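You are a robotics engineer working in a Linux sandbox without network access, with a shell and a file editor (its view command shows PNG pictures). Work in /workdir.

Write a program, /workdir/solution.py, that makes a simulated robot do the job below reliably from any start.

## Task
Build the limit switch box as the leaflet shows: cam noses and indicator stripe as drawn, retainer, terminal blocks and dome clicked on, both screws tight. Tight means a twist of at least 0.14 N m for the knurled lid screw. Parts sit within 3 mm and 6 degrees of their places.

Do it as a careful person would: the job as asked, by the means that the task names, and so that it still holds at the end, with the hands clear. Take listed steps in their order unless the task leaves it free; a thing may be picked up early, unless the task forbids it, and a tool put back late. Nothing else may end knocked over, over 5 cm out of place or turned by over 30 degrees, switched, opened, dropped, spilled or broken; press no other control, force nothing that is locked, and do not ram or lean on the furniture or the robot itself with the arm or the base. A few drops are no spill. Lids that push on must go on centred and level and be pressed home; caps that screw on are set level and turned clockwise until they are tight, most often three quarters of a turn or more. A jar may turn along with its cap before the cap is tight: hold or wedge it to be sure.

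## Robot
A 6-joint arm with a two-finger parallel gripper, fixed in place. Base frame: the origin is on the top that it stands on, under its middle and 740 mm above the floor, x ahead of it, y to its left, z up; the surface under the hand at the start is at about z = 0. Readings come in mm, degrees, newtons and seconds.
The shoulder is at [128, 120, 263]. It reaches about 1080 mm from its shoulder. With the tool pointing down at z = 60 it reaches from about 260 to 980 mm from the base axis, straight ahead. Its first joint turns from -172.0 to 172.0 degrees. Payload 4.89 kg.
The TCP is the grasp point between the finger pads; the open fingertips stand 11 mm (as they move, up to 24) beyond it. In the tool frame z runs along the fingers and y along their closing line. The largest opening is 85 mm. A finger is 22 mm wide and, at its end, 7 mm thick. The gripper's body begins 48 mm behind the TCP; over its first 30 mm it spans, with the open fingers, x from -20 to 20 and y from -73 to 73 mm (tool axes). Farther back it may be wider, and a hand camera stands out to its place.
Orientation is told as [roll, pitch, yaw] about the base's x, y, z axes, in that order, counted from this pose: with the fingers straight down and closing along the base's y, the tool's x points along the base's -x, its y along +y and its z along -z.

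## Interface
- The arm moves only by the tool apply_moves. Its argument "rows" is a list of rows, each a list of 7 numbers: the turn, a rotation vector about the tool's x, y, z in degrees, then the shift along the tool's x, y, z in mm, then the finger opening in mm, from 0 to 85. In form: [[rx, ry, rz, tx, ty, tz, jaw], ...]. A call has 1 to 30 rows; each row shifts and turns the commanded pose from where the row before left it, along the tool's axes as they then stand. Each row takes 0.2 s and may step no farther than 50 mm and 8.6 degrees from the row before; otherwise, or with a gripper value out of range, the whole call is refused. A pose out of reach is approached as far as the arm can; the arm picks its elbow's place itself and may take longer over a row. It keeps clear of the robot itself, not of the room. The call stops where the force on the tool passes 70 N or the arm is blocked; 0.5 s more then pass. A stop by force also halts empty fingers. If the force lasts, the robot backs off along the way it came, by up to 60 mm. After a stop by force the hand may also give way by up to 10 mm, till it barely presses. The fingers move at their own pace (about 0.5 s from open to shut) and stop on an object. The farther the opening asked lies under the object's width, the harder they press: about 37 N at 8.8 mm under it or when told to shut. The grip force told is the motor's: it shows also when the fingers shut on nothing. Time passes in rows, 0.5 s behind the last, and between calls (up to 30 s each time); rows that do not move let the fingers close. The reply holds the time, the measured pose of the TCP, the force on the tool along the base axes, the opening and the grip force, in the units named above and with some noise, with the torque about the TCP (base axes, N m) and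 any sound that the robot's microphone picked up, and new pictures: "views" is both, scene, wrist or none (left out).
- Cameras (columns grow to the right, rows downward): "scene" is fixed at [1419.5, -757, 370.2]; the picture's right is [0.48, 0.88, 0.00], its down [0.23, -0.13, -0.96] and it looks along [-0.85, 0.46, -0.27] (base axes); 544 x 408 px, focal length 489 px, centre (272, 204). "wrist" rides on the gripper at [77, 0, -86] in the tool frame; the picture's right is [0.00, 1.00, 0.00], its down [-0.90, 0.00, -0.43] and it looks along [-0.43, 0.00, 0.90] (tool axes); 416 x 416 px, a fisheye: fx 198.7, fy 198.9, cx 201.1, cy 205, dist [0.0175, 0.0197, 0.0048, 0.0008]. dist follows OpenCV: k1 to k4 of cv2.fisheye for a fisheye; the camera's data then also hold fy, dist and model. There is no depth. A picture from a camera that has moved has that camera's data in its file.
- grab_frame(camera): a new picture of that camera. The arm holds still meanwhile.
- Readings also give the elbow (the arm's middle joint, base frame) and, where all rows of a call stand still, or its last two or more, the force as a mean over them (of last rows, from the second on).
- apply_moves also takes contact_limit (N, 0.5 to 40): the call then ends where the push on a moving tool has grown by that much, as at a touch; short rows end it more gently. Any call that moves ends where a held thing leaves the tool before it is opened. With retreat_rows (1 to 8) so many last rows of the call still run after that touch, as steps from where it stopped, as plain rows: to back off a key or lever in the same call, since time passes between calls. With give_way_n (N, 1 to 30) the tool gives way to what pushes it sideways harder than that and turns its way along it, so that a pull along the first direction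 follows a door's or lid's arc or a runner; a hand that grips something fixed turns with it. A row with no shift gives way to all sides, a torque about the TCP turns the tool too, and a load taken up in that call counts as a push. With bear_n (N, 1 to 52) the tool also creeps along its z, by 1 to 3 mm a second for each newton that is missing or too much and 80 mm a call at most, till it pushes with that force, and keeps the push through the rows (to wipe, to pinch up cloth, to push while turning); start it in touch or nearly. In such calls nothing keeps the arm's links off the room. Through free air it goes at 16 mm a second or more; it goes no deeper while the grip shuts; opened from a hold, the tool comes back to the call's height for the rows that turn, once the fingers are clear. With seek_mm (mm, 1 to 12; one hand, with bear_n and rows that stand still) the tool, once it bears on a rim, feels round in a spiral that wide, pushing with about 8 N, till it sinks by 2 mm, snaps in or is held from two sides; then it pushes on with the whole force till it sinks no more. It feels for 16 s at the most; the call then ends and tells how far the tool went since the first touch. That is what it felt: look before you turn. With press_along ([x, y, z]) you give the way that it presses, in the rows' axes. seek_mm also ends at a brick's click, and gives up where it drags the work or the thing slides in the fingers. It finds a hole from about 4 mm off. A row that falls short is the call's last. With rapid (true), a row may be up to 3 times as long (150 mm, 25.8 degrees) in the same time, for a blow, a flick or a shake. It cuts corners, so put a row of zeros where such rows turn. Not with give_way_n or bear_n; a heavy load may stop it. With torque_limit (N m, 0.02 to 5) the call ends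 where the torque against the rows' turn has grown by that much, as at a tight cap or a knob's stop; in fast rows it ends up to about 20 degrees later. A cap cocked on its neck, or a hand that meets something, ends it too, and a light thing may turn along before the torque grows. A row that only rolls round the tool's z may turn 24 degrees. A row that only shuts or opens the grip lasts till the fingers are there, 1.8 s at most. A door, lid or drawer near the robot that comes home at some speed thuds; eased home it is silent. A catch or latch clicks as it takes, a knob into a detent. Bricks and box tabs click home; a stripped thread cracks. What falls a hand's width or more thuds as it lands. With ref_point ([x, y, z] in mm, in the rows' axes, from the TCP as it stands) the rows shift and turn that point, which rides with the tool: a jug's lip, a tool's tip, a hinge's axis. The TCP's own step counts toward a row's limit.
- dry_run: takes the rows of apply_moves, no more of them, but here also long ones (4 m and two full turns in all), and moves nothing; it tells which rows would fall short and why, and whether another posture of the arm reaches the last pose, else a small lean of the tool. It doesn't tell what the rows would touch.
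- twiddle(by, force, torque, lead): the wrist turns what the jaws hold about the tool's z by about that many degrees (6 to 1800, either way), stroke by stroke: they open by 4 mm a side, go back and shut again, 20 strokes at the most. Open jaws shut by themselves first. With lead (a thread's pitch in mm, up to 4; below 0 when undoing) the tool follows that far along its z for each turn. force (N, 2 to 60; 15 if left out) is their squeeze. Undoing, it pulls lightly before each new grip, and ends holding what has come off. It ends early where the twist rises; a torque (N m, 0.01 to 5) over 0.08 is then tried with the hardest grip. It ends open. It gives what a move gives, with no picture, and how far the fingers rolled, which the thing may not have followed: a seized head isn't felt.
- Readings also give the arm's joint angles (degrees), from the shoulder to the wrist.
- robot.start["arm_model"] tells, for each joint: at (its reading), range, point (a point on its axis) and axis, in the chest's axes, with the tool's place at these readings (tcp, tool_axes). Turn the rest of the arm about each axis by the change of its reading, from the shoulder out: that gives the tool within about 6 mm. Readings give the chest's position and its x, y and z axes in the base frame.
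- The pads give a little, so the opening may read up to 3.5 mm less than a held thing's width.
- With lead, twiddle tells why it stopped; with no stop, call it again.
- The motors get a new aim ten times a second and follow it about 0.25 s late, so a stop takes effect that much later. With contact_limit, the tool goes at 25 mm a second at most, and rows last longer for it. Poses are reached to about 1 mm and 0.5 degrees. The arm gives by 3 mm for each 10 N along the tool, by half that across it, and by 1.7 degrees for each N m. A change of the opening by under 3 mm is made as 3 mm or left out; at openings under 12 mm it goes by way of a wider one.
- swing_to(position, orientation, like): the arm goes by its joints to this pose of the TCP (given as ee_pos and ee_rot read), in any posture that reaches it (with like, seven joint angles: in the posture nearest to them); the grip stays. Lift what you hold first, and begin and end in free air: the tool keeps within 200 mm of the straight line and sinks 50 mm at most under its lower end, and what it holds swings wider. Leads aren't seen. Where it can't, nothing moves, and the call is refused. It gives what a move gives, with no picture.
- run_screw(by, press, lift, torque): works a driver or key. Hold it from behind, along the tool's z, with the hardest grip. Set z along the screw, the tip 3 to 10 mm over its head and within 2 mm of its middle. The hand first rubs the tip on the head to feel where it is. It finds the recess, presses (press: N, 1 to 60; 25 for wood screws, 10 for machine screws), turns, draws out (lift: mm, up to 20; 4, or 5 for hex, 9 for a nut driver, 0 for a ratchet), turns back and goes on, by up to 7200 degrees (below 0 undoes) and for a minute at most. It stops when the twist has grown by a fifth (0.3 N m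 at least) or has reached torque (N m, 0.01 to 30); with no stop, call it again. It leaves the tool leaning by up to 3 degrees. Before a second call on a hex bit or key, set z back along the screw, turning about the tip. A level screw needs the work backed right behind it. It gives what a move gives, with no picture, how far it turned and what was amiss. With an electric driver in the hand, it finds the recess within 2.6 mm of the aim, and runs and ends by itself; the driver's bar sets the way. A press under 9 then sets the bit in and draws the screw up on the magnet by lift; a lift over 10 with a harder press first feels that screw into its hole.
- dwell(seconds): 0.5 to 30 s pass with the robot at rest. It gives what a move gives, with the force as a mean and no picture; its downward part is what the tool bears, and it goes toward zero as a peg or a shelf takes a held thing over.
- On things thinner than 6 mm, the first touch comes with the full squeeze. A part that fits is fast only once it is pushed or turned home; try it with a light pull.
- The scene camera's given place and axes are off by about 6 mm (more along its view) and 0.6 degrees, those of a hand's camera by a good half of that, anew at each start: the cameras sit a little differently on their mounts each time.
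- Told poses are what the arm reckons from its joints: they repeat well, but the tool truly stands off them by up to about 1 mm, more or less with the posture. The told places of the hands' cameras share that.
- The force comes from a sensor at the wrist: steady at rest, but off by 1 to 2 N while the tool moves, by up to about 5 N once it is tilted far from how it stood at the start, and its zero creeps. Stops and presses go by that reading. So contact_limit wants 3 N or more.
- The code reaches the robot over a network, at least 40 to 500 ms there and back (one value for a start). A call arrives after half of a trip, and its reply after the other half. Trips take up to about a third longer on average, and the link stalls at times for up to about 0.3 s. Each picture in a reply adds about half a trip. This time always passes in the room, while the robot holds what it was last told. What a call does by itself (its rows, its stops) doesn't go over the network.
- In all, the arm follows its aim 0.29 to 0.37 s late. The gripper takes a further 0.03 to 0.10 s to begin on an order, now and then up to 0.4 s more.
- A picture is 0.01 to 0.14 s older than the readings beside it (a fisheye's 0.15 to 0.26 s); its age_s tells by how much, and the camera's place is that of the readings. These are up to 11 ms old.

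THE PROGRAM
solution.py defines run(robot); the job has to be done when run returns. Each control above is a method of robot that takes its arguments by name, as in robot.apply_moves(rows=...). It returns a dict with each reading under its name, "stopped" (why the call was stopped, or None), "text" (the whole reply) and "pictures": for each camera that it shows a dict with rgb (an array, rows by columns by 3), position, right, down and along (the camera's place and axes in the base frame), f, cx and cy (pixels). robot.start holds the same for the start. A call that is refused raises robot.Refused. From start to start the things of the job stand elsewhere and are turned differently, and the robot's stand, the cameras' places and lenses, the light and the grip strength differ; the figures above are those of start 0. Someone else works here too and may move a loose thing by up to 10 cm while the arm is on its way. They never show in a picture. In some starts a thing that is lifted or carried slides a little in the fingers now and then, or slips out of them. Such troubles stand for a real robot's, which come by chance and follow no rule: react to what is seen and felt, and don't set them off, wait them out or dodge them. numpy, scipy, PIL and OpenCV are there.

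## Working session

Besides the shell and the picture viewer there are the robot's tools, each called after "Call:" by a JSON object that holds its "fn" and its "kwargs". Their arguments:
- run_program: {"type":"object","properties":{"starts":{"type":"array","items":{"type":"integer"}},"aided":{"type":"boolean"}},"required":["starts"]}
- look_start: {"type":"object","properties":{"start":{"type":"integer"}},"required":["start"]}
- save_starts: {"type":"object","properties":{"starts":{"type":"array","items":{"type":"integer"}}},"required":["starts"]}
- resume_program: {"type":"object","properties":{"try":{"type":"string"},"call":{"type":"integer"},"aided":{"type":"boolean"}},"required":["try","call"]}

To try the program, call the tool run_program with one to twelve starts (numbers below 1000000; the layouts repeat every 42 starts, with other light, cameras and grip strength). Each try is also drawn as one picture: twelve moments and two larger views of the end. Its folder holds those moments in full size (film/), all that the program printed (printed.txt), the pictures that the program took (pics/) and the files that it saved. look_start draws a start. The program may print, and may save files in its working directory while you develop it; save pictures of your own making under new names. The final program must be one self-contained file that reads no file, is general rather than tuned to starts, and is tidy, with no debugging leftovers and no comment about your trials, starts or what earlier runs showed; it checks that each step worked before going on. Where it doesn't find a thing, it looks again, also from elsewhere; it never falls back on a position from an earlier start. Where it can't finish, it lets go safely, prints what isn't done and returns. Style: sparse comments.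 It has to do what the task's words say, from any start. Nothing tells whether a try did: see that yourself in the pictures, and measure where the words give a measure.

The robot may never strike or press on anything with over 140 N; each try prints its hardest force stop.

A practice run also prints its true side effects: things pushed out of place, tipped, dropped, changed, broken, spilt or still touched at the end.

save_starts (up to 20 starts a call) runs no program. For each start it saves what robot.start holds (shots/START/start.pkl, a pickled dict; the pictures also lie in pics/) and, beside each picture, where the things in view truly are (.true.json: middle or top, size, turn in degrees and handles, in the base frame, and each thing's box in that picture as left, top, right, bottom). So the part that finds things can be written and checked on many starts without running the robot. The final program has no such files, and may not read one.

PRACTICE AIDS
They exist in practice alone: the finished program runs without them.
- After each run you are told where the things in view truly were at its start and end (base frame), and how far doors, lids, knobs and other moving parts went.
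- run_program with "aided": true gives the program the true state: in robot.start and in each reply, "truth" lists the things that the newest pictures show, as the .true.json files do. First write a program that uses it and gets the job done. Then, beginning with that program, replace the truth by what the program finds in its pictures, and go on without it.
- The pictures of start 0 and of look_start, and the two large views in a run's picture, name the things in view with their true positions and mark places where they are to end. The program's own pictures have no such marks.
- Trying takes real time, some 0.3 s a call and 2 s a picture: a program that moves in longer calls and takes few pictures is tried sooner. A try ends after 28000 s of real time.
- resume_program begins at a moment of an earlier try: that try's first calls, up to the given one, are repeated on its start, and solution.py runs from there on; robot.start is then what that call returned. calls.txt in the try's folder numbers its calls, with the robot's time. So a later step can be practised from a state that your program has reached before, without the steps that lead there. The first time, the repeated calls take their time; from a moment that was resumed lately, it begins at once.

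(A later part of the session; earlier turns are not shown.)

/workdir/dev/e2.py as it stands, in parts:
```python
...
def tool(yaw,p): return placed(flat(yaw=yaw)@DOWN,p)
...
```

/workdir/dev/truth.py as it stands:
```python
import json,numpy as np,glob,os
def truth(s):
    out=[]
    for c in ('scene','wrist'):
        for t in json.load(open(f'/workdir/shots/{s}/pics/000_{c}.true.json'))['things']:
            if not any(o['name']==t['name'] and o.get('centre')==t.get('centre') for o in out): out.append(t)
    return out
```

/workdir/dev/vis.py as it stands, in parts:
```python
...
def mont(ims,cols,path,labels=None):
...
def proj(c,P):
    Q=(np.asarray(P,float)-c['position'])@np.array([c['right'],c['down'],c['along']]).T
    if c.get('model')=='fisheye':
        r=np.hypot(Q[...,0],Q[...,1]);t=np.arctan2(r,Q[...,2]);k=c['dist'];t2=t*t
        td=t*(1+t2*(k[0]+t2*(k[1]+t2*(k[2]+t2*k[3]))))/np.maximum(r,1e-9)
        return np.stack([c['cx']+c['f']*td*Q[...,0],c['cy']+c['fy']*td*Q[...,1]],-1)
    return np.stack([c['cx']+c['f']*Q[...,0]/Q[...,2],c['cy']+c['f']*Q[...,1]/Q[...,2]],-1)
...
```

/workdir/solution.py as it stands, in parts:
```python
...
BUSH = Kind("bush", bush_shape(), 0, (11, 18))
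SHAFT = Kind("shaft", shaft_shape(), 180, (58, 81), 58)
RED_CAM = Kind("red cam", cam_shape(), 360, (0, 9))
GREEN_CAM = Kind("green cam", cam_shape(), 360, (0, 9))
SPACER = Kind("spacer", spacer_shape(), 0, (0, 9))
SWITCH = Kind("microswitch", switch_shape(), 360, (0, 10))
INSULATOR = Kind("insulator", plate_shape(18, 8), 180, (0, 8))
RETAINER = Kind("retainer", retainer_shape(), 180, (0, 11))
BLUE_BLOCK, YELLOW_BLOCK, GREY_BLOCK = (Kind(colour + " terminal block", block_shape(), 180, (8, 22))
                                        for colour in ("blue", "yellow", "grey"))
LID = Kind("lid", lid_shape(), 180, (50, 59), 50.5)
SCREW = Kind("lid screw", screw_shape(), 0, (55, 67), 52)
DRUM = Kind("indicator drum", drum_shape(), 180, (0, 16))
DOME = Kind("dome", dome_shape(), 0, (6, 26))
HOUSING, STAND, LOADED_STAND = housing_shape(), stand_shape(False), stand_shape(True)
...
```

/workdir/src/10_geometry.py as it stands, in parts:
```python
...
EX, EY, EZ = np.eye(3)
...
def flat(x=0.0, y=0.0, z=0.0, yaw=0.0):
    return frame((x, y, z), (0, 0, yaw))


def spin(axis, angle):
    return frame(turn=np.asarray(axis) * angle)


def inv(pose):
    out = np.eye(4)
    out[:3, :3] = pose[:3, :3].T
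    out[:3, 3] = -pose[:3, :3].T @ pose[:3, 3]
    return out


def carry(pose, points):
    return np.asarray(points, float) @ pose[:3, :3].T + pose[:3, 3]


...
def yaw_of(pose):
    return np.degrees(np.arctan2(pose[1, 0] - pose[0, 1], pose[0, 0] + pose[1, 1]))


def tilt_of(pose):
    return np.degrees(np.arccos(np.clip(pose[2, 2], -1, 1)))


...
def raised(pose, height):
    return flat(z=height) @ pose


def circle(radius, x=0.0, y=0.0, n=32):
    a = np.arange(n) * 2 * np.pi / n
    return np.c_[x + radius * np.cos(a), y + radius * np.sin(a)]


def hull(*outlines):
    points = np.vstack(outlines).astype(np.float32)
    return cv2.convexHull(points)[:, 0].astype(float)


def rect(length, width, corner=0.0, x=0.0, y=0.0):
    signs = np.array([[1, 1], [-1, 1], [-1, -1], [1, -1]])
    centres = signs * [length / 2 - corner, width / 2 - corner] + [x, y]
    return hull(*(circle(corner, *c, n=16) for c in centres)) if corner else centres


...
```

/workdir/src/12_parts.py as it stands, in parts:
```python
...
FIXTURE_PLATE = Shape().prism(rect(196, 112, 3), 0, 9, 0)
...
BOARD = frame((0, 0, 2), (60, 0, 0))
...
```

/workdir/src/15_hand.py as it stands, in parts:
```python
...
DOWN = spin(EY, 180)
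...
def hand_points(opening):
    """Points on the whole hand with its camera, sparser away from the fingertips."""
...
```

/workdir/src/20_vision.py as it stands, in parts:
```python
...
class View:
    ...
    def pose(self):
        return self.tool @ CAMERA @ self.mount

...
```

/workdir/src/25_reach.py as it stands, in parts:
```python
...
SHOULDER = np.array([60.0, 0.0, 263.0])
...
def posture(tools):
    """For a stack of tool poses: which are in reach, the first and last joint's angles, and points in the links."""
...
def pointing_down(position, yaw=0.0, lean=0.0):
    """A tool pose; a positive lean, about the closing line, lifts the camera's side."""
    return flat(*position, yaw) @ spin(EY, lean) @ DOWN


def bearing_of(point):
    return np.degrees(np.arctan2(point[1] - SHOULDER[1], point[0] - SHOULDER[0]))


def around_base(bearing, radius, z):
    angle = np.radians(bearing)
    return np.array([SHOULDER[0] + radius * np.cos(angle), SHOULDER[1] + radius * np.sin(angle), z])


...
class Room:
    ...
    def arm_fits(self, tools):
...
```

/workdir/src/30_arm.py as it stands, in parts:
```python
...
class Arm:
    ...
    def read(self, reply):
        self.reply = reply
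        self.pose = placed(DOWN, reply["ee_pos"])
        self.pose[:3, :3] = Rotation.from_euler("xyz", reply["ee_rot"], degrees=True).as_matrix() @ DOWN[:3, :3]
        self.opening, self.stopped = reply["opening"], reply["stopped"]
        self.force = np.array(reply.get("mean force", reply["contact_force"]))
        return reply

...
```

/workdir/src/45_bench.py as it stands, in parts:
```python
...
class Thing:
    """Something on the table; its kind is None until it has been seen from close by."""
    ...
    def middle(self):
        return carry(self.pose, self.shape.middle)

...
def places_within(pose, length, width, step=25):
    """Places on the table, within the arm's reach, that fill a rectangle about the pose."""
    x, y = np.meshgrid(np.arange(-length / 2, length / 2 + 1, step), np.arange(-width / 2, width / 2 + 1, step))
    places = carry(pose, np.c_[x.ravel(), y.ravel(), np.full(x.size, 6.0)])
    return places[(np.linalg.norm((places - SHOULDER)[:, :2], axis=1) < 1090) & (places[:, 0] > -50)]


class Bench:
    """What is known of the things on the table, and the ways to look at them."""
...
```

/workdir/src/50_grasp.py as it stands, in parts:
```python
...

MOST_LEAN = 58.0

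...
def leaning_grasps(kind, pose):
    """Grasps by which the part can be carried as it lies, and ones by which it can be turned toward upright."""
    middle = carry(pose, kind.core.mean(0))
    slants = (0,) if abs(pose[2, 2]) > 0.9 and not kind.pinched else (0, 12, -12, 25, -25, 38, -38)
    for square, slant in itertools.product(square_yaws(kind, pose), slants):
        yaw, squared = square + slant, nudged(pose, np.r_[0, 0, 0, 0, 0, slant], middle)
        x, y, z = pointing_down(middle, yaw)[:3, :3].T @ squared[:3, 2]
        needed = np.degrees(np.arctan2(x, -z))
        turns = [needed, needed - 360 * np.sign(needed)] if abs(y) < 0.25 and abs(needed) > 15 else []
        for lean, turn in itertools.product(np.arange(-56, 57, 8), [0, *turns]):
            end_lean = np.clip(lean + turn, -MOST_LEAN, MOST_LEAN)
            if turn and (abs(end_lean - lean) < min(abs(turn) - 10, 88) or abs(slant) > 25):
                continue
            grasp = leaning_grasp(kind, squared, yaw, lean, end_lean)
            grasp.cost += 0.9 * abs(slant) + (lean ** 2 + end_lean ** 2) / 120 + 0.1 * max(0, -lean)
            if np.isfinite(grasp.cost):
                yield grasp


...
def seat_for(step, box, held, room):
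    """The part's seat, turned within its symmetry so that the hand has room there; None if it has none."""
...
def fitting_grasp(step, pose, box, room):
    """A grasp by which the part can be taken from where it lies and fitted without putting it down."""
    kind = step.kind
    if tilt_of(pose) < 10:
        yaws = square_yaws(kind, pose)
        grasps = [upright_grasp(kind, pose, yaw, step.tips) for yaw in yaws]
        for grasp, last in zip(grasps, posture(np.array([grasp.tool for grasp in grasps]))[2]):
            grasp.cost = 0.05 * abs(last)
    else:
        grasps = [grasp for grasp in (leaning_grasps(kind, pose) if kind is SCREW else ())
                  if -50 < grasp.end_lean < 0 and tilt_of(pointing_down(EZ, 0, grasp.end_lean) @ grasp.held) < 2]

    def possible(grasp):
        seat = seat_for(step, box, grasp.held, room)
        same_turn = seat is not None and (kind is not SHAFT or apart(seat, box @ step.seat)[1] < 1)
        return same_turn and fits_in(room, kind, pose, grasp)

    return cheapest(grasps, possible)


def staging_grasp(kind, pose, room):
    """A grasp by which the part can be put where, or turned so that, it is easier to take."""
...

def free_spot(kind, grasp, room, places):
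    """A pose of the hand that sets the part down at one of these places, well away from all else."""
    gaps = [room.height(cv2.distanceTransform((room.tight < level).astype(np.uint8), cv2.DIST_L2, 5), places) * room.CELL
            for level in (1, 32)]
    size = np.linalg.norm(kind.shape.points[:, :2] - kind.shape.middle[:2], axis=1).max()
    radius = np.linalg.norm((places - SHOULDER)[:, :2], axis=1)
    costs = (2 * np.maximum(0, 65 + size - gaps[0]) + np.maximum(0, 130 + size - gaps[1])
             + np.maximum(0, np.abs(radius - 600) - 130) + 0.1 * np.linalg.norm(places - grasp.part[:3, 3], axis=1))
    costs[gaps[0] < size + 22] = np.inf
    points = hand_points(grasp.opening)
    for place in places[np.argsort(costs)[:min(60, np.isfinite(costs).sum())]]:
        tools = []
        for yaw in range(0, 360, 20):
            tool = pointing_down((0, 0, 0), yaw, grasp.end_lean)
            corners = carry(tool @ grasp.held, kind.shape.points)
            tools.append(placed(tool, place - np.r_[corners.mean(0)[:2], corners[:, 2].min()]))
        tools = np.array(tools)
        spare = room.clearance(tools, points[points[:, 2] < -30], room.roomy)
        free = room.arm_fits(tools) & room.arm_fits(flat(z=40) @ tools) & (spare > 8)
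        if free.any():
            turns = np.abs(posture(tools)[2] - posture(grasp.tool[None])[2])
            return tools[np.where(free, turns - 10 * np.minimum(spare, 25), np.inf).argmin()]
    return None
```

```bash
cd /workdir; cat > dev/world.py <<'E'
from truth import truth
LP={s:p[0] for s,p in pickle.load(open('/workdir/dev/leaflets.pkl','rb')).items()}
for s,(x,y,w) in {3:(602,-89,4),7:(451,-134,-5),8:(582,-118,-2),13:(693,11,-46),25:(765,18,-53),28:(491,-81,3),41:(504,-167,-2),34:(378,-141,7)}.items(): LP[s]=flat(x,y,0,w)
NAMES={'shaft bush':BUSH,'cam shaft':SHAFT,'red cam':RED_CAM,'cam spacer':SPACER,'green cam':GREEN_CAM,'microswitch':SWITCH,'switch insulator':INSULATOR,'switch box lid':LID,'indicator drum':DRUM,'switch retainer':RETAINER,'grey terminal block':GREY_BLOCK,'blue terminal block':BLUE_BLOCK,'yellow terminal block':YELLOW_BLOCK,'knurled lid screw':SCREW,'clear dome':DOME}
def world(s,sign=1):
    T=truth(s);sh=[t for t in T if t['name']=='cam shaft'][0];S=flat(*sh['centre'][:2],0,sh['yaw']);H=S@flat(-165,-115)
    b=Bench(None);b.box=Thing(HOUSING,H,fixed=True);b.stand=Thing(STAND,S,fixed=True);b.things=[b.box,b.stand]
    L=LP[s];d=inv(H)@L
    b.leaflet=L if abs(d[1,3]-235)<60 and abs(yaw_of(d))<15 else H@flat(-40,230)
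    for t in T:
        k=NAMES[t['name']];P=flat(yaw=t['yaw'])@spin(EX,sign*t['tilt']);P[:3,3]=t['centre']-carry(P,k.shape.middle)
        if t['tilt']==0: P[2,3]=t['foot_top_z'][0]
        if k is SCREW: P[2,3]-=carry(P,k.shape.points)[:,2].min()
        b.things.append(Thing(k.shape,P,k))
    return b
E
cat > dev/t_plan.py <<'E'
exec(open('/workdir/dev/lib.py').read());exec(open('/workdir/dev/world.py').read())
def homes(b):
    o=hull(np.array([t.middle[:2] for t in b.things])).astype(np.float32);P=places_within(b.box.pose,1100,700,15)*[1,1,0]
    return P[[cv2.pointPolygonTest(o,tuple(p[:2]),False)>0 for p in P]]
for s in map(int,sys.argv[1:]):
    t0=time.time();b=world(s);out=[];P=homes(b);d=inv(b.box.pose)@b.leaflet
    for step in STEPS:
        th=next((t for t in b.things if t.kind is step.kind and not t.fixed),None)
        if th is None: continue
        room=b.room(th);g=fitting_grasp(step,th.pose,b.box.pose,room);rho=round(np.linalg.norm((th.middle-SHOULDER)[:2]))
        if g is None:
            g=staging_grasp(th.kind,th.pose,room);leaf=''
            if g is None:
                L=b.leaflet;b.leaflet=None;room=b.room(th);b.leaflet=L;leaf='LEAF '
                g=fitting_grasp(step,th.pose,b.box.pose,room) or staging_grasp(th.kind,th.pose,room)
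            if g is None: out.append(f'NONE {th.kind.name} {rho}')
            else:
                sp=free_spot(th.kind,g,room,P);lean=tilt_of(g.tool@DOWN)
                route=room.route(raised(g.tool,40),raised(sp,30),hand_points(g.opening)) is not None if sp is not None else None
                if leaf or 'block' not in th.kind.name or g.cost>90 or not route: out.append(f"{leaf}{th.kind.name[:8]} r{rho} c{g.cost:.0f} l{lean:.0f}>{g.end_lean:.0f}"+('' if route else f' ROUTE {route}'))
        else:
            end=seat_for(step,b.box.pose,g.held,room)@inv(g.held)
            if room.route(raised(g.tool,40),raised(end,step.entry+5),hand_points(g.opening)) is None: out.append(f'NOROUTE {th.kind.name}')
            if g.cost>(95 if th.kind is SCREW else 20): out.append(f'({th.kind.name[:8]} c{g.cost:.0f})')
        th.pose=b.box.pose@step.seat;th.fixed=True
    print(s,f'{time.time()-t0:.0f}s',' | '.join(out),flush=True)
E
(python3 dev/t_plan.py $(seq 0 2 41) > /tmp/p0.txt 2>&1 & python3 dev/t_plan.py $(seq 1 2 41) > /tmp/p1.txt 2>&1; wait); sort -n /tmp/p0.txt /tmp/p1.txt
```

```text
0 2s blue ter r860 c63 l24>-58 ROUTE None | yellow t r856 c74 l24>-58 ROUTE None | grey ter r836 c91 l24>58 | NONE lid screw 688 | lid scre r899 c0 l0>0 | indicato r960 c18 l16>16
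1 4s bush r523 c0 l0>0 | shaft r657 c5 l0>0 | red cam r739 c17 l0>0 | spacer r630 c48 l40>40 | green ca r589 c22 l8>8 | LEAF microswi r631 c2 l0>0 | insulato r407 c24 l8>8 | LEAF microswi r700 c2 l0>0 | LEAF retainer r442 c0 l0>0 | yellow t r678 c63 l24>-58 ROUTE None | grey ter r872 c88 l24>-58 ROUTE None | lid r491 c54 l48>48 ROUTE None | lid scre r880 c15 l16>16 | lid scre r546 c0 l0>0 ROUTE None | LEAF indicato r850 c0 l0>0
2 4s LEAF bush r612 c0 l0>0 | shaft r686 c5 l0>0 | LEAF spacer r687 c0 l0>0 | LEAF green ca r811 c4 l0>0 | microswi r303 c68 l24>24 ROUTE False | LEAF insulato r645 c1 l0>0 | microswi r474 c31 l0>0 ROUTE None | retainer r404 c19 l8>8 ROUTE None | LEAF blue ter r931 c63 l56>-34 | LEAF yellow t r963 c244 l16>16 | grey ter r580 c240 l0>0 ROUTE None | lid r399 c34 l32>32 ROUTE False | LEAF lid scre r756 c0 l0>0 | indicato r824 c24 l24>24 | LEAF dome r543 c0 l0>0
3 2s insulato r329 c30 l0>0 | blue ter r798 c63 l24>-58 ROUTE None | yellow t r738 c63 l24>-58 ROUTE None | grey ter r659 c63 l24>-58 ROUTE None | (lid scre c100) | lid scre r615 c1 l8>8
4 2s LEAF red cam r957 c54 l24>24 | spacer r873 c22 l8>8 | green ca r905 c43 l24>24 | retainer r581 c29 l24>24 | blue ter r776 c63 l24>-58 ROUTE None | yellow t r781 c63 l24>-58 ROUTE None | grey ter r470 c63 l24>-58 ROUTE None | lid r332 c16 l8>8 ROUTE None | lid scre r456 c0 l0>0 | lid scre r580 c0 l0>0 | indicato r899 c18 l16>16
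5 1s yellow t r576 c251 l0>0 | grey ter r691 c63 l24>-58 ROUTE None | lid scre r974 c10 l24>24 | (lid scre c97)
6 2s NOROUTE microswitch | microswi r575 c60 l40>40 ROUTE False | retainer r294 c19 l8>8 ROUTE False | blue ter r696 c63 l24>-58 ROUTE None | grey ter r828 c63 l24>-58 ROUTE None | lid r428 c20 l16>16 ROUTE False
7 2s LEAF red cam r959 c50 l32>32 | LEAF microswi r686 c4 l0>0 | retainer r464 c29 l24>24 | yellow t r837 c63 l24>-58 ROUTE None | grey ter r713 c63 l24>-58 ROUTE None | lid r584 c34 l32>32 ROUTE False | lid scre r566 c0 l0>0 | lid scre r400 c0 l0>0 ROUTE None
8 2s LEAF microswi r418 c149 l56>56 | retainer r330 c23 l16>16 | grey ter r922 c241 l8>8 | lid scre r491 c0 l0>0 | lid scre r451 c69 l32>32
9 1s yellow t r729 c78 l24>-58 ROUTE None
10 2s spacer r921 c22 l8>8 | blue ter r837 c63 l24>-58 ROUTE None | grey ter r774 c63 l24>-58 ROUTE None | NONE lid screw 658
11 3s bush r602 c0 l0>0 | shaft r545 c5 l0>0 | red cam r727 c17 l0>0 | spacer r574 c17 l0>0 | LEAF green ca r872 c4 l0>0 | microswi r685 c72 l32>32 | insulato r456 c28 l16>16 ROUTE False | LEAF microswi r524 c4 l0>0 | retainer r340 c23 l16>16 ROUTE False | blue ter r453 c240 l0>0 | yellow t r681 c63 l24>-58 ROUTE None | grey ter r598 c74 l24>-58 ROUTE None | lid r462 c16 l8>8 | lid scre r401 c0 l0>0 | lid scre r641 c15 l16>16 | indicato r867 c24 l24>24
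12 3s green ca r916 c32 l24>24 | microswi r526 c25 l16>16 | LEAF insulato r443 c1 l0>0 | microswi r281 c75 l56>56 ROUTE False | LEAF retainer r372 c2 l0>0 | blue ter r787 c63 l40>-50 ROUTE None | yellow t r834 c74 l24>-58 ROUTE None | LEAF grey ter r1045 c63 l56>-34 | LEAF lid r540 c0 l0>0 | lid scre r403 c0 l0>0 ROUTE None | lid scre r720 c0 l0>0 | LEAF indicato r911 c0 l0>0
13 1s red cam r869 c17 l0>0 | retainer r223 c29 l24>24 | blue ter r801 c63 l24>-58 ROUTE None | yellow t r956 c244 l16>16 | grey ter r869 c74 l24>-58 ROUTE None
14 1s red cam r937 c26 l16>16 | (retainer c29) | blue ter r759 c63 l24>-58 ROUTE None | yellow t r699 c88 l24>-58 ROUTE None | grey ter r572 c91 l24>58
15 2s blue ter r895 c63 l24>-58 ROUTE None | grey ter r807 c63 l24>-58 ROUTE None | NONE lid screw 651
16 1s microswi r162 c38 l32>32 | blue ter r708 c63 l24>-58 ROUTE None | yellow t r662 c63 l24>-58 ROUTE None | grey ter r841 c63 l24>-58 ROUTE None | lid scre r987 c42 l32>32
17 2s green ca r921 c22 l8>8 | insulato r523 c42 l32>32 | retainer r578 c29 l24>24 | blue ter r475 c63 l24>-58 ROUTE None | grey ter r811 c63 l24>-58 ROUTE None | lid r348 c16 l8>8 | lid scre r582 c0 l0>0 | lid scre r920 c32 l24>24
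18 1s microswi r347 c25 l16>16 | yellow t r915 c241 l8>8 | grey ter r719 c63 l24>-58 ROUTE None | lid r265 c16 l8>8
19 2s (red cam c28) | green ca r968 c32 l24>24 | (insulato c40) | yellow t r632 c63 l24>-58 ROUTE None | grey ter r588 c63 l24>-58 ROUTE None | NONE lid screw 814
20 3s LEAF bush r878 c0 l0>0 | shaft r639 c5 l0>0 | red cam r513 c38 l8>-8 | spacer r706 c17 l0>0 | LEAF green ca r879 c1 l0>0 | LEAF microswi r625 c4 l0>0 | microswi r464 c20 l8>8 | retainer r376 c14 l0>0 | LEAF blue ter r665 c63 l24>-58 ROUTE None | yellow t r823 c255 l16>16 | LEAF grey ter r770 c63 l24>-58 ROUTE None | lid r341 c27 l24>24 | LEAF lid scre r953 c4 l16>16 | indicato r648 c11 l0>0 | dome r516 c27 l40>40
21 1s retainer r167 c57 l40>40 | blue ter r813 c74 l24>-58 ROUTE None | yellow t r694 c63 l24>-58 ROUTE None | grey ter r347 c63 l24>-58 ROUTE None | lid scre r387 c0 l0>0
22 4s LEAF bush r702 c0 l0>0 | shaft r564 c17 l24>24 | LEAF red cam r718 c18 l0>0 | LEAF spacer r722 c0 l0>0 | green ca r783 c39 l32>32 | LEAF microswi r586 c0 l0>0 | insulato r487 c75 l40>40 | microswi r361 c16 l0>0 ROUTE None | retainer r482 c14 l0>0 | LEAF blue ter r890 c63 l24>-58 ROUTE None | yellow t r677 c292 l32>32 | LEAF grey ter r871 c63 l56>-34 | lid r328 c20 l16>16 | LEAF lid scre r547 c60 l56>-28 | LEAF lid scre r785 c62 l40>-44 | indicato r743 c11 l0>0
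23 1s blue ter r855 c63 l24>-58 ROUTE None | grey ter r844 c74 l24>-58 ROUTE None | lid scre r501 c47 l24>24
24 1s red cam r961 c26 l16>16 | grey ter r771 c63 l24>-58 ROUTE None | (lid scre c110)
25 2s red cam r745 c47 l8>8 | green ca r608 c37 l8>8 | insulato r251 c28 l16>16 | blue ter r448 c63 l24>-58 ROUTE None | yellow t r697 c63 l24>-58 ROUTE None | lid r264 c16 l8>8 | NONE lid screw 772
26 1s blue ter r503 c63 l24>-58 ROUTE None | yellow t r737 c63 l24>-58 ROUTE None | lid r388 c16 l8>8
27 1s yellow t r929 c63 l24>-58 ROUTE None | grey ter r1013 c302 l48>48
28 2s insulato r473 c34 l24>24 | microswi r448 c36 l16>16 | NOROUTE retainer | blue ter r609 c63 l24>-58 ROUTE None | yellow t r944 c276 l32>32 | grey ter r731 c63 l24>-58 ROUTE None | lid r285 c16 l8>8 | lid scre r777 c0 l0>0 | lid scre r885 c21 l24>24
29 2s spacer r856 c22 l8>8 | microswi r469 c38 l32>32 | LEAF insulato r369 c24 l8>8 | LEAF microswi r472 c1 l0>0 | retainer r407 c71 l56>56 | blue ter r710 c63 l24>-58 ROUTE None | yellow t r813 c241 l8>8 | grey ter r846 c86 l24>-58 ROUTE None | lid r720 c54 l48>48 | lid scre r774 c0 l0>0 | lid scre r847 c44 l24>24
30 4s LEAF bush r608 c0 l0>0 | shaft r566 c5 l0>0 | LEAF red cam r752 c2 l0>0 | LEAF spacer r530 c0 l0>0 | green ca r684 c17 l0>0 | LEAF microswi r371 c16 l0>0 | LEAF insulato r338 c19 l0>0 | LEAF microswi r597 c3 l0>0 | LEAF retainer r476 c19 l8>8 | yellow t r600 c240 l0>0 | LEAF grey ter r931 c241 l8>8 | LEAF lid r418 c0 l0>0 | lid scre r446 c27 l16>16 | LEAF lid scre r696 c62 l40>-44 | LEAF indicato r855 c0 l0>0
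31 1s blue ter r804 c63 l24>-58 ROUTE None | grey ter r555 c74 l24>-58 ROUTE None | lid scre r945 c21 l24>24 | lid scre r509 c0 l0>0
32 3s LEAF red cam r965 c26 l16>16 | microswi r348 c31 l24>24 ROUTE False | insulato r644 c24 l8>8 | microswi r355 c20 l8>8 ROUTE False | NOROUTE retainer | LEAF blue ter r922 c241 l8>8 | yellow t r623 c274 l0>0 ROUTE None | grey ter r656 c63 l24>-58 ROUTE None | lid r699 c27 l24>24 ROUTE False | LEAF lid scre r876 c0 l0>0
33 2s blue ter r657 c63 l24>-58 ROUTE None | yellow t r816 c78 l40>-50 ROUTE None | grey ter r844 c240 l0>0 | NONE lid screw 685 | lid scre r735 c0 l0>0
34 3s red cam r510 c71 l8>8 | green ca r929 c50 l32>32 | microswi r337 c71 l40>40 | insulato r542 c52 l40>40 | LEAF microswi r674 c3 l0>0 | LEAF retainer r593 c1 l0>0 | blue ter r707 c74 l24>-58 ROUTE None | yellow t r740 c240 l0>0 | grey ter r760 c324 l40>40 | lid r712 c44 l40>40 | LEAF lid scre r961 c62 l40>-44 | lid scre r826 c21 l24>24
35 2s microswi r723 c60 l40>40 | insulato r431 c34 l24>24 | microswi r568 c38 l32>32 | retainer r478 c19 l8>8 | blue ter r804 c63 l24>-58 ROUTE None | yellow t r671 c63 l24>-58 ROUTE None | grey ter r499 c63 l24>-58 ROUTE None | lid r268 c16 l8>8 | lid scre r435 c0 l0>0 | lid scre r933 c4 l16>16
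36 4s bush r515 c0 l0>0 | shaft r686 c5 l0>0 | red cam r610 c17 l0>0 | spacer r719 c17 l0>0 | LEAF green ca r937 c22 l8>8 | LEAF microswi r484 c3 l0>0 | LEAF insulato r619 c2 l0>0 | LEAF microswi r672 c4 l0>0 | retainer r309 c48 l32>32 ROUTE None | LEAF blue ter r860 c63 l24>-58 ROUTE None | yellow t r828 c78 l24>-58 ROUTE None | grey ter r494 c88 l24>58 ROUTE False | lid r353 c34 l32>32 ROUTE False | lid scre r718 c0 l0>0 | NONE lid screw 683 | LEAF indicato r836 c0 l0>0
37 1s spacer r924 c22 l8>8 | green ca r952 c26 l16>16 | yellow t r940 c246 l16>16 | lid scre r500 c0 l0>0 | lid scre r837 c0 l0>0
38 2s insulato r159 c67 l40>40 | blue ter r897 c63 l24>-58 ROUTE None | grey ter r722 c74 l24>-58 ROUTE None | lid scre r911 c0 l0>0 ROUTE False
39 3s bush r479 c1 l8>8 | green ca r844 c22 l8>8 | LEAF microswi r266 c53 l32>32 | insulato r458 c42 l32>32 | microswi r645 c31 l24>24 | LEAF retainer r586 c2 l0>0 | blue ter r700 c63 l24>-58 ROUTE None | LEAF yellow t r1010 c273 l32>32 | grey ter r729 c63 l24>-58 ROUTE None | LEAF lid r317 c16 l8>8 | LEAF lid scre r968 c10 l24>24 | LEAF indicato r965 c18 l16>16
40 2s bush r925 c1 l8>8 | spacer r951 c26 l16>16 | green ca r904 c26 l16>16 | blue ter r675 c78 l24>-58 ROUTE None | yellow t r806 c63 l24>-58 ROUTE None | LEAF grey ter r1039 c67 l40>50 | lid scre r745 c15 l0>0 | lid scre r759 c0 l0>0 | indicato r928 c14 l8>8
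41 2s blue ter r746 c78 l24>-58 ROUTE None | yellow t r732 c63 l24>-58 ROUTE None | grey ter r824 c240 l0>0 | lid scre r475 c0 l0>0 | LEAF indicato r996 c24 l24>24
```

```bash
cd /workdir; python3 - <<'E'
exec(open('/workdir/dev/lib.py').read());exec(open('/workdir/dev/world.py').read())
S=pickle.load(open('shots/1/start.pkl','rb'));print(S['arm_model'])
for s in range(42):
    b=world(s);L=b.leaflet;c=carry(L@BOARD,[(-210,305,0),(-210,0,0)]);H=b.box.pose
    # most negative bearing reachable at r=600
    R=b.room();B=np.arange(40,-100,-2.);ok=R.arm_fits(np.array([pointing_down(around_base(x,600,120),x) for x in B]));
    ok2=R.arm_fits(np.array([pointing_down(around_base(x,800,120),x) for x in B]))
    bs=[bearing_of(t.middle) for t in b.things]
    f=lambda ok:[(int(B[i]),int(B[j-1])) for i,j in zip(*[np.flatnonzero(np.diff(np.r_[0,ok,0])==k) for k in (1,-1)])]
    print(s,(inv(H)@L)[:2,3].round(),'corner r',round(np.hypot(c[0,0]-60,c[0,1])),'b',round(bearing_of(c[0])),'box',round(bearing_of(H[:3,3])),round(np.hypot(H[0,3]-60,H[1,3])),'parts',round(min(bs)),round(max(bs)),f(ok),f(ok2))
E
```

```text
{'at': [-4.83, 9.24, 0.0, 93.68, 102.9, 90.01, -4.81], 'range': [[-170.0, 170.0], [-95.0, 112.0], [0.0, 0.0], [2.0, 164.0], [-66.0, 273.0], [-170.0, 170.0], [-175.0, 175.0]], 'point': [[60.0, 0.0, 0.0], [71.6, 137.5, 0.0], [71.6, 137.5, 0.0], [128.6, 1.2, 419.5], [509.3, -30.9, 331.9], [520.0, 95.6, 331.9], [619.6, 87.2, 231.9]], 'axis': [[0.0, 0.0, 1.0], [0.0842, 0.9964, 0.0], [0.0, 0.0, 0.0], [0.0842, 0.9964, 0.0], [-0.0842, -0.9964, 0.0], [-0.9965, 0.0842, 0.0003], [-0.0003, -0.0001, -1.0]], 'slides': [False, False, False, False, False, False, False], 'tcp': [619.6, 87.2, 89.8], 'tool_axes': [[-1.0, 0.0003, 0.0003], [0.0003, 1.0, -0.0001], [-0.0003, -0.0001, -1.0]]}
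0 [ -1. 237.] corner r 296 b 15 box -33 585 parts -59 -4 [(40, 12), (0, -94)] [(40, -96)]
1 [-105.  230.] corner r 121 b 3 box -40 575 parts -86 -17 [(40, -38)] [(40, -36)]
2 [-140.  197.] corner r 174 b 20 box -33 585 parts -77 -14 [(40, 6), (-6, -32), (-88, -94)] [(40, -24), (-90, -96)]
3 [102. 231.] corner r 326 b 9 box -36 544 parts -74 -10 [(40, 12), (2, -94)] [(40, -96)]
4 [-12. 227.] corner r 222 b 3 box -40 575 parts -78 -20 [(40, 6), (-4, -62), (-86, -94)] [(40, -66), (-90, -96)]
5 [ 46. 230.] corner r 338 b 12 box -33 585 parts -74 -8 [(40, 12), (0, -94)] [(40, -96)]
6 [-75. 228.] corner r 219 b 18 box -33 585 parts -84 -6 [(40, 12), (0, -48), (-76, -94)] [(40, -50), (-78, -96)]
7 [-49. 236.] corner r 198 b 11 box -40 575 parts -76 -12 [(40, 6), (-6, -46), (-90, -94)] [(40, -50), (-94, -96)]
8 [132. 202.] corner r 320 b 7 box -39 504 parts -90 -19 [(40, 8), (-2, -94)] [(40, -96)]
9 [117. 236.] corner r 305 b 53 box 6 523 parts -61 33 [(40, -94)] [(40, -96)]
10 [-75. 237.] corner r 250 b 72 box 16 578 parts -25 41 [(40, -94)] [(40, -96)]
11 [ 51. 230.] corner r 202 b 21 box -43 467 parts -94 -13 [(40, 10), (0, -36), (-80, -94)] [(40, -40), (-82, -96)]
12 [-32. 234.] corner r 199 b 5 box -40 575 parts -84 -10 [(40, 8), (-4, -52), (-94, -94)] [(40, -54)]
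13 [-68. 218.] corner r 654 b 24 box -20 560 parts -39 28 [(40, -94)] [(40, 12), (-2, -96)]
14 [-40. 230.] corner r 265 b 25 box -29 559 parts -64 2 [(40, 16), (6, -94)] [(40, -96)]
15 [ 44. 242.] corner r 265 b 2 box -40 575 parts -92 -14 [(40, 8), (-2, -94)] [(40, -96)]
16 [-59. 195.] corner r 698 b -22 box -62 568 parts -84 -19 [(40, -94)] [(40, -32), (-48, -96)]
17 [-83. 188.] corner r 192 b -14 box -37 614 parts -76 -12 [(40, 4), (-6, -68)] [(40, -70)]
18 [ -8. 236.] corner r 275 b 13 box -33 585 parts -87 -9 [(40, 12), (2, -94)] [(40, -96)]
19 [ 39. 253.] corner r 322 b 14 box -33 585 parts -75 -12 [(40, 14), (4, -94)] [(40, -96)]
20 [-74. 231.] corner r 184 b 25 box -36 544 parts -81 -6 [(40, 10), (0, -28), (-80, -94)] [(40, -22), (-84, -96)]
21 [-29. 254.] corner r 249 b 92 box 16 466 parts -50 40 [(40, -94)] [(40, -96)]
22 [-40. 230.] corner r 121 b 72 box 2 485 parts -53 35 [(40, 30), (-46, -94)] [(40, 30), (-50, -96)]
23 [-33. 201.] corner r 262 b 28 box -32 516 parts -82 -13 [(40, 10), (0, -94)] [(40, -96)]
24 [ 71. 245.] corner r 738 b 15 box -20 560 parts -43 16 [(40, -94)] [(40, 16), (2, -96)]
25 [ 29. 223.] corner r 753 b 22 box -13 540 parts -32 31 [(40, -94)] [(40, 24), (4, -96)]
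26 [ 31. 214.] corner r 311 b -1 box -37 614 parts -89 -14 [(40, 6), (-6, -94)] [(40, -96)]
27 [ 59. 227.] corner r 291 b 2 box -40 575 parts -80 -11 [(40, 6), (-4, -94)] [(40, -96)]
28 [-59. 239.] corner r 222 b 16 box -33 585 parts -74 -8 [(40, 14), (2, -50), (-76, -94)] [(40, -54), (-78, -96)]
29 [ 24. 245.] corner r 192 b 3 box -43 538 parts -86 -18 [(40, 10), (-2, -52)] [(40, -54)]
30 [  4. 233.] corner r 148 b 12 box -47 502 parts -92 -11 [(40, 4), (-4, -34)] [(40, -28)]
31 [ 17. 217.] corner r 305 b 17 box -29 559 parts -75 -12 [(40, 16), (4, -94)] [(40, -96)]
32 [-49. 238.] corner r 205 b 12 box -40 575 parts -85 -12 [(40, 6), (-6, -46), (-86, -94)] [(40, -50), (-90, -96)]
33 [ 32. 215.] corner r 305 b 7 box -33 585 parts -73 -16 [(40, 10), (0, -94)] [(40, -96)]
34 [-122.  229.] corner r 92 b -10 box -40 575 parts -70 -7 [(40, -46)] [(40, -42)]
35 [ 36. 259.] corner r 220 b 11 box -43 538 parts -78 -15 [(40, 10), (-2, -54), (-80, -94)] [(40, -58), (-84, -96)]
36 [-116.  225.] corner r 176 b 20 box -33 585 parts -63 -8 [(40, 10), (0, -32), (-86, -94)] [(40, -24), (-90, -96)]
37 [ 60. 230.] corner r 348 b 4 box -37 614 parts -75 -12 [(40, 6), (-4, -94)] [(40, 4), (-4, -96)]
38 [-103.  226.] corner r 611 b 28 box -20 560 parts -44 4 [(40, 34), (20, -94)] [(40, 14), (2, -96)]
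39 [-40. 230.] corner r 190 b 4 box -40 575 parts -83 -21 [(40, 6), (-4, -50)] [(40, -52)]
40 [-17. 232.] corner r 269 b 5 box -37 614 parts -73 -14 [(40, 6), (-4, -94)] [(40, -96)]
41 [ 54. 203.] corner r 240 b -2 box -43 538 parts -76 -18 [(40, 4), (-8, -94)] [(40, -96)]
```

View /workdir/shots/1/pics/000_scene.png

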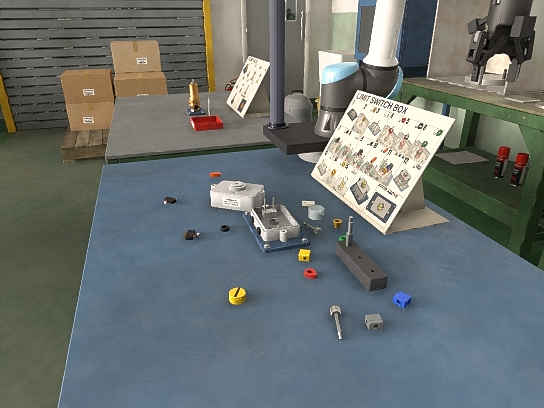

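```bash
cd /workdir; cat > /tmp/t.py <<'E'
exec(open('/workdir/dev/lib.py').read());exec(open('/workdir/dev/world.py').read())
from vis import proj,look
ims=[];lab=[]
for s,rho in ((0,899),(0,688),(10,658),(15,651),(19,814),(25,772),(33,685),(36,683),(8,451),(31,509),(37,500),(40,745)):
    b=world(s);c=pickle.load(open(f'shots/{s}/start.pkl','rb'))['pictures']['scene']
    th=min((t for t in b.things if t.kind is SCREW),key=lambda t:abs(np.linalg.norm((t.middle-SHOULDER)[:2])-rho))
    im=np.zeros((260,260,3),np.uint8)
    for t in sorted(b.things,key=lambda t:t is th):
        sol=[(t.shape,t.pose)]+([(FIXTURE_PLATE,t.pose)] if t is b.box else [])
        for sh,P in sol:
          for cs in sh.corners: cv2.polylines(im,[np.round((hull(carry(P,cs)[:,:2])-th.middle[:2])*[1.3,-1.3]+130).astype(np.int32)],True,(255,255,0) if t is th else (150,150,150))
    cv2.polylines(im,[np.round((carry(b.leaflet,np.c_[rect(420,190,y=95),np.zeros(4)])[:,:2]-th.middle[:2])*[1.3,-1.3]+130).astype(np.int32)],True,(255,255,255))
    p=proj(c,th.middle);M=np.array([[4,0,130-4*p[0]],[0,4,130-4*p[1]]],float);z=cv2.warpAffine(c['rgb'],M,(260,260),flags=cv2.INTER_CUBIC)
    h=(proj(c,carry(th.pose,(0,0,61)))-p)*4+130;cv2.circle(z,tuple(h.astype(int).tolist()),3,(255,0,0),-1)
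    ims+=[im,z];lab+=[s,'']
mont(ims,6,'v/a.jpg',lab)
E
python3 /tmp/t.py
```

```text
(no output)
```

View /workdir/v/a.jpg

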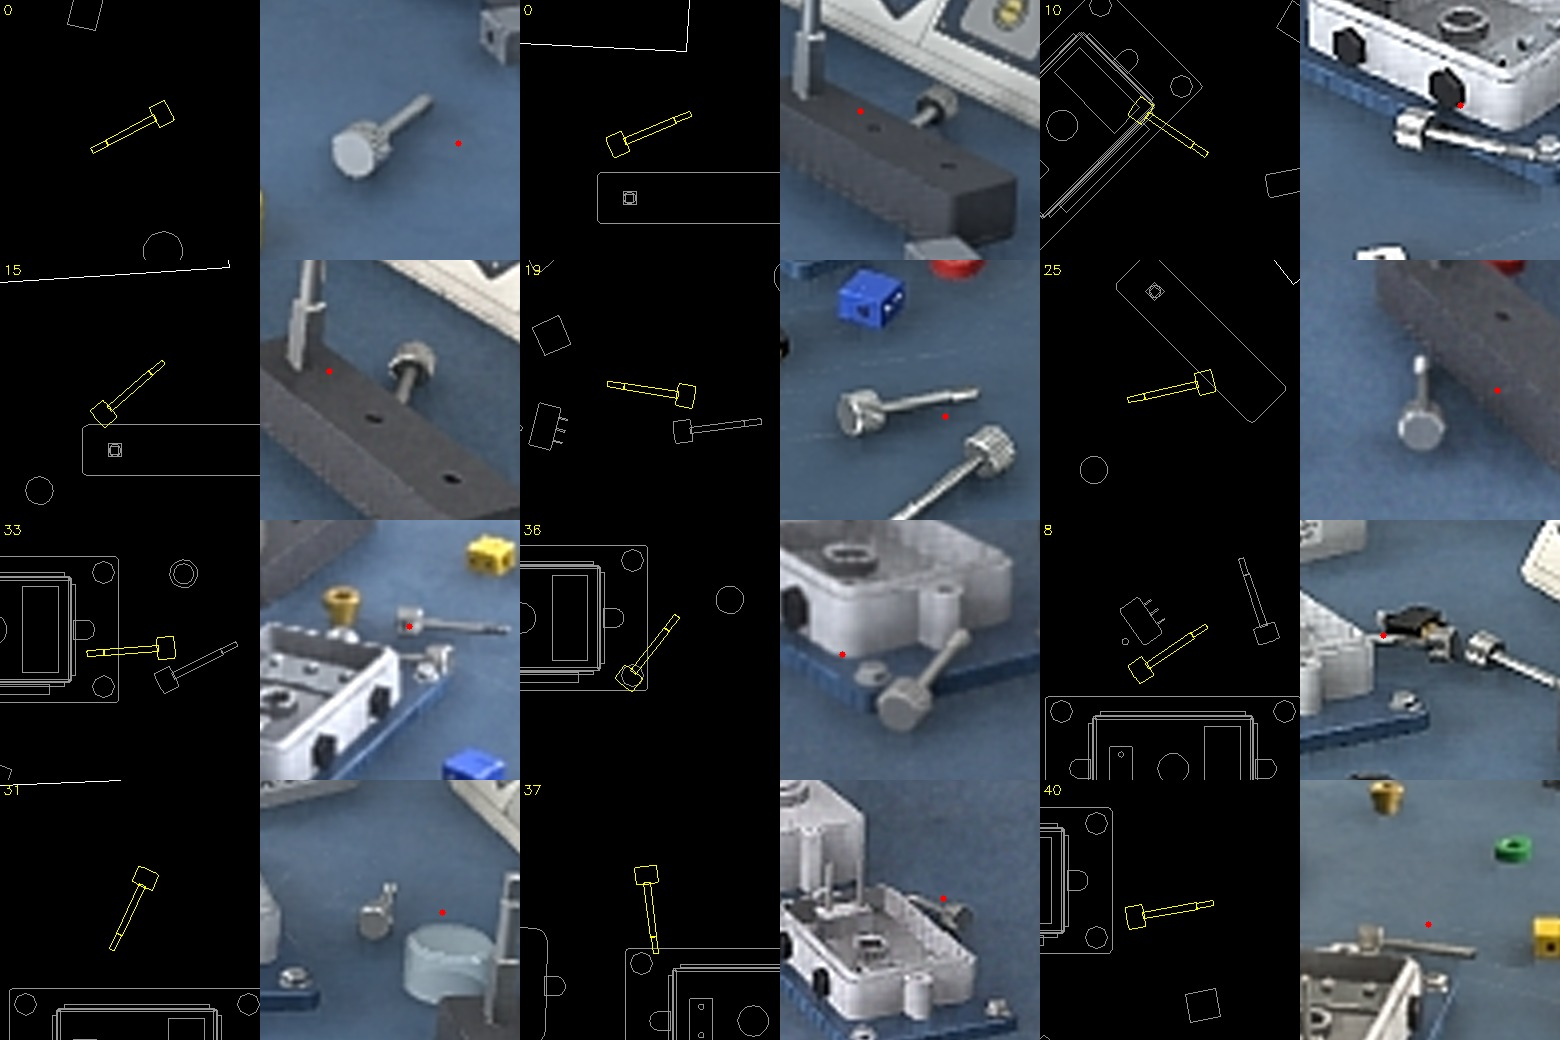

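```bash
cd /workdir; python3 - <<'E'
p='dev/world.py';s=open(p).read()
s=s.replace("P=flat(yaw=t['yaw'])@spin","P=flat(yaw=t['yaw']-90*(k is SCREW))@spin")
s=s.replace("if k is SCREW: P[2,3]-=carry(P,k.shape.points)[:,2].min()","if k is SCREW: P[2,3]+=8.6-carry(P,(0,0,61))[2]")
open(p,'w').write(s)
p='src/50_grasp.py';s=open(p).read()
s=s.replace("MOST_LEAN = 58.0","LEANS = (-44.0, 58.0)")
s=s.replace("np.arange(-56, 57, 8)","np.arange(-40, 57, 8)").replace("np.clip(lean + turn, -MOST_LEAN, MOST_LEAN)","np.clip(lean + turn, *LEANS)")
s=s.replace("if -50 < grasp.end_lean < 0 and tilt_of","if grasp.end_lean < 0 and tilt_of")
s=s.replace('''def free_spot(kind, grasp, room, places):
    """A pose of the hand that sets the part down at one of these places, well away from all else."""''','''def free_spots(kind, grasp, room, places):
    """Poses of the hand that set the part down at one of these places, those farthest from all else first."""''')
s=s.replace('''        if free.any():
            turns = np.abs(posture(tools)[2] - posture(grasp.tool[None])[2])
            return tools[np.where(free, turns - 10 * np.minimum(spare, 25), np.inf).argmin()]
    return None
''','''        turns = np.abs(posture(tools)[2] - posture(grasp.tool[None])[2])
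        yield from tools[free][np.argsort((turns - 10 * np.minimum(spare, 25))[free])]
''')
open(p,'w').write(s)
p='dev/t_plan.py';s=open(p).read()
s=s.replace("sp=free_spot(th.kind,g,room,P)","sp=next(free_spots(th.kind,g,room,P),None)")
s=s.replace("b=world(s);out=[];","b=world(s);out=[];\n    while np.linalg.norm((carry(b.leaflet@BOARD,(-210,305,0))-SHOULDER)[:2])<245: b.leaflet=b.leaflet@flat(5)\n    ")
s=s.replace("if leaf or 'block' not in th.kind.name or g.cost>90 or not route:","if leaf or g.cost>(90 if 'block' in th.kind.name else 35) or not route or th.kind is SCREW:")
open(p,'w').write(s)
E
python3 /tmp/t.py; (python3 dev/t_plan.py $(seq 0 2 41) > /tmp/p0.txt 2>&1 & python3 dev/t_plan.py $(seq 1 2 41) > /tmp/p1.txt 2>&1; wait); sort -n /tmp/p0.txt /tmp/p1.txt
```

```text
0 1s grey ter r836 c91 l24>58 | lid scre r688 c0 l0>0 | lid scre r899 c0 l0>0 ROUTE False
1 1s 
2 1s microswi r303 c62 l16>16 | blue ter r931 c93 l32>58 | yellow t r963 c258 l32>32 | grey ter r580 c240 l0>0 | lid scre r856 c0 l0>0
3 1s grey ter r659 c91 l24>58 | lid scre r444 c46 l16>-16 | lid scre r615 c1 l8>8
4 1s LEAF red cam r957 c54 l24>24 | lid scre r580 c0 l0>0
5 1s yellow t r576 c251 l0>0 | lid scre r974 c42 l32>32 | (lid scre c97)
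6 1s lid scre r541 c11 l0>0
7 1s red cam r959 c59 l40>40 | grey ter r713 c246 l16>-16 | lid scre r400 c0 l0>0
8 1s microswi r418 c58 l8>8 | grey ter r922 c241 l8>8 | lid scre r451 c0 l0>0
9 1s yellow t r729 c128 l24>58 | lid scre r765 c0 l0>0
10 1s NONE lid screw 658
11 1s blue ter r453 c240 l0>0 | lid scre r401 c0 l0>0
12 2s LEAF grey ter r1045 c63 l56>-34 | lid scre r403 c0 l0>0 | lid scre r720 c0 l0>0
13 1s yellow t r956 c244 l16>16
14 1s (retainer c29) | yellow t r699 c91 l24>58 | grey ter r572 c91 l24>58 | lid scre r727 c4 l16>16
15 1s lid scre r651 c0 l0>0
16 1s microswi r162 c38 l32>32 | lid scre r962 c6 l16>-16
17 1s LEAF yellow t r702 c63 l56>-34 | (lid scre c100)
18 1s yellow t r915 c241 l8>8
19 1s (red cam c28) | (insulato c40)
20 1s red cam r513 c38 l8>-8 | yellow t r823 c240 l0>0 | lid scre r789 c0 l0>0 | lid scre r953 c20 l32>32 | LEAF indicato r648 c0 l0>0
21 1s retainer r167 c57 l40>40
22 1s NONE lid screw 547 | lid scre r785 c0 l0>0
23 1s grey ter r844 c91 l24>58 | lid scre r771 c0 l0>0 | lid scre r501 c0 l0>0
24 1s 
25 1s red cam r745 c47 l8>8 | lid scre r648 c0 l0>0
26 1s lid scre r570 c0 l0>0
27 1s grey ter r1013 c302 l48>48 | (lid scre c98) | lid scre r763 c0 l0>0
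28 1s yellow t r944 c244 l16>16 | (lid scre c100)
29 1s lid scre r774 c0 l0>0 | lid scre r847 c0 l0>0
30 2s LEAF green ca r684 c0 l0>0 | LEAF blue ter r637 c63 l56>-34 | yellow t r600 c240 l0>0 | grey ter r931 c241 l8>8 | NONE lid screw 446
31 1s lid scre r945 c6 l16>-16 | (lid scre c100)
32 1s blue ter r922 c244 l16>16 | yellow t r623 c274 l0>0
33 1s grey ter r844 c240 l0>0 | NONE lid screw 685
34 2s red cam r510 c71 l8>8 | green ca r929 c50 l32>32 | blue ter r707 c428 l40>58 | lid scre r961 c66 l40>40
35 1s lid scre r435 c0 l0>0 | lid scre r933 c4 l16>16
36 1s lid scre r718 c19 l16>16 | NONE lid screw 683
37 2s yellow t r940 c246 l16>16 | NONE lid screw 837
38 1s insulato r159 c67 l40>40 | lid scre r911 c74 l0>0
39 2s microswi r266 c53 l32>32 | yellow t r1010 c308 l56>56 | lid scre r778 c0 l0>0 | lid scre r968 c56 l32>32 | LEAF indicato r965 c18 l16>16
40 2s LEAF grey ter r1039 c67 l40>50
41 2s grey ter r824 c240 l0>0 | NONE lid screw 475 | LEAF indicato r996 c24 l24>24
```

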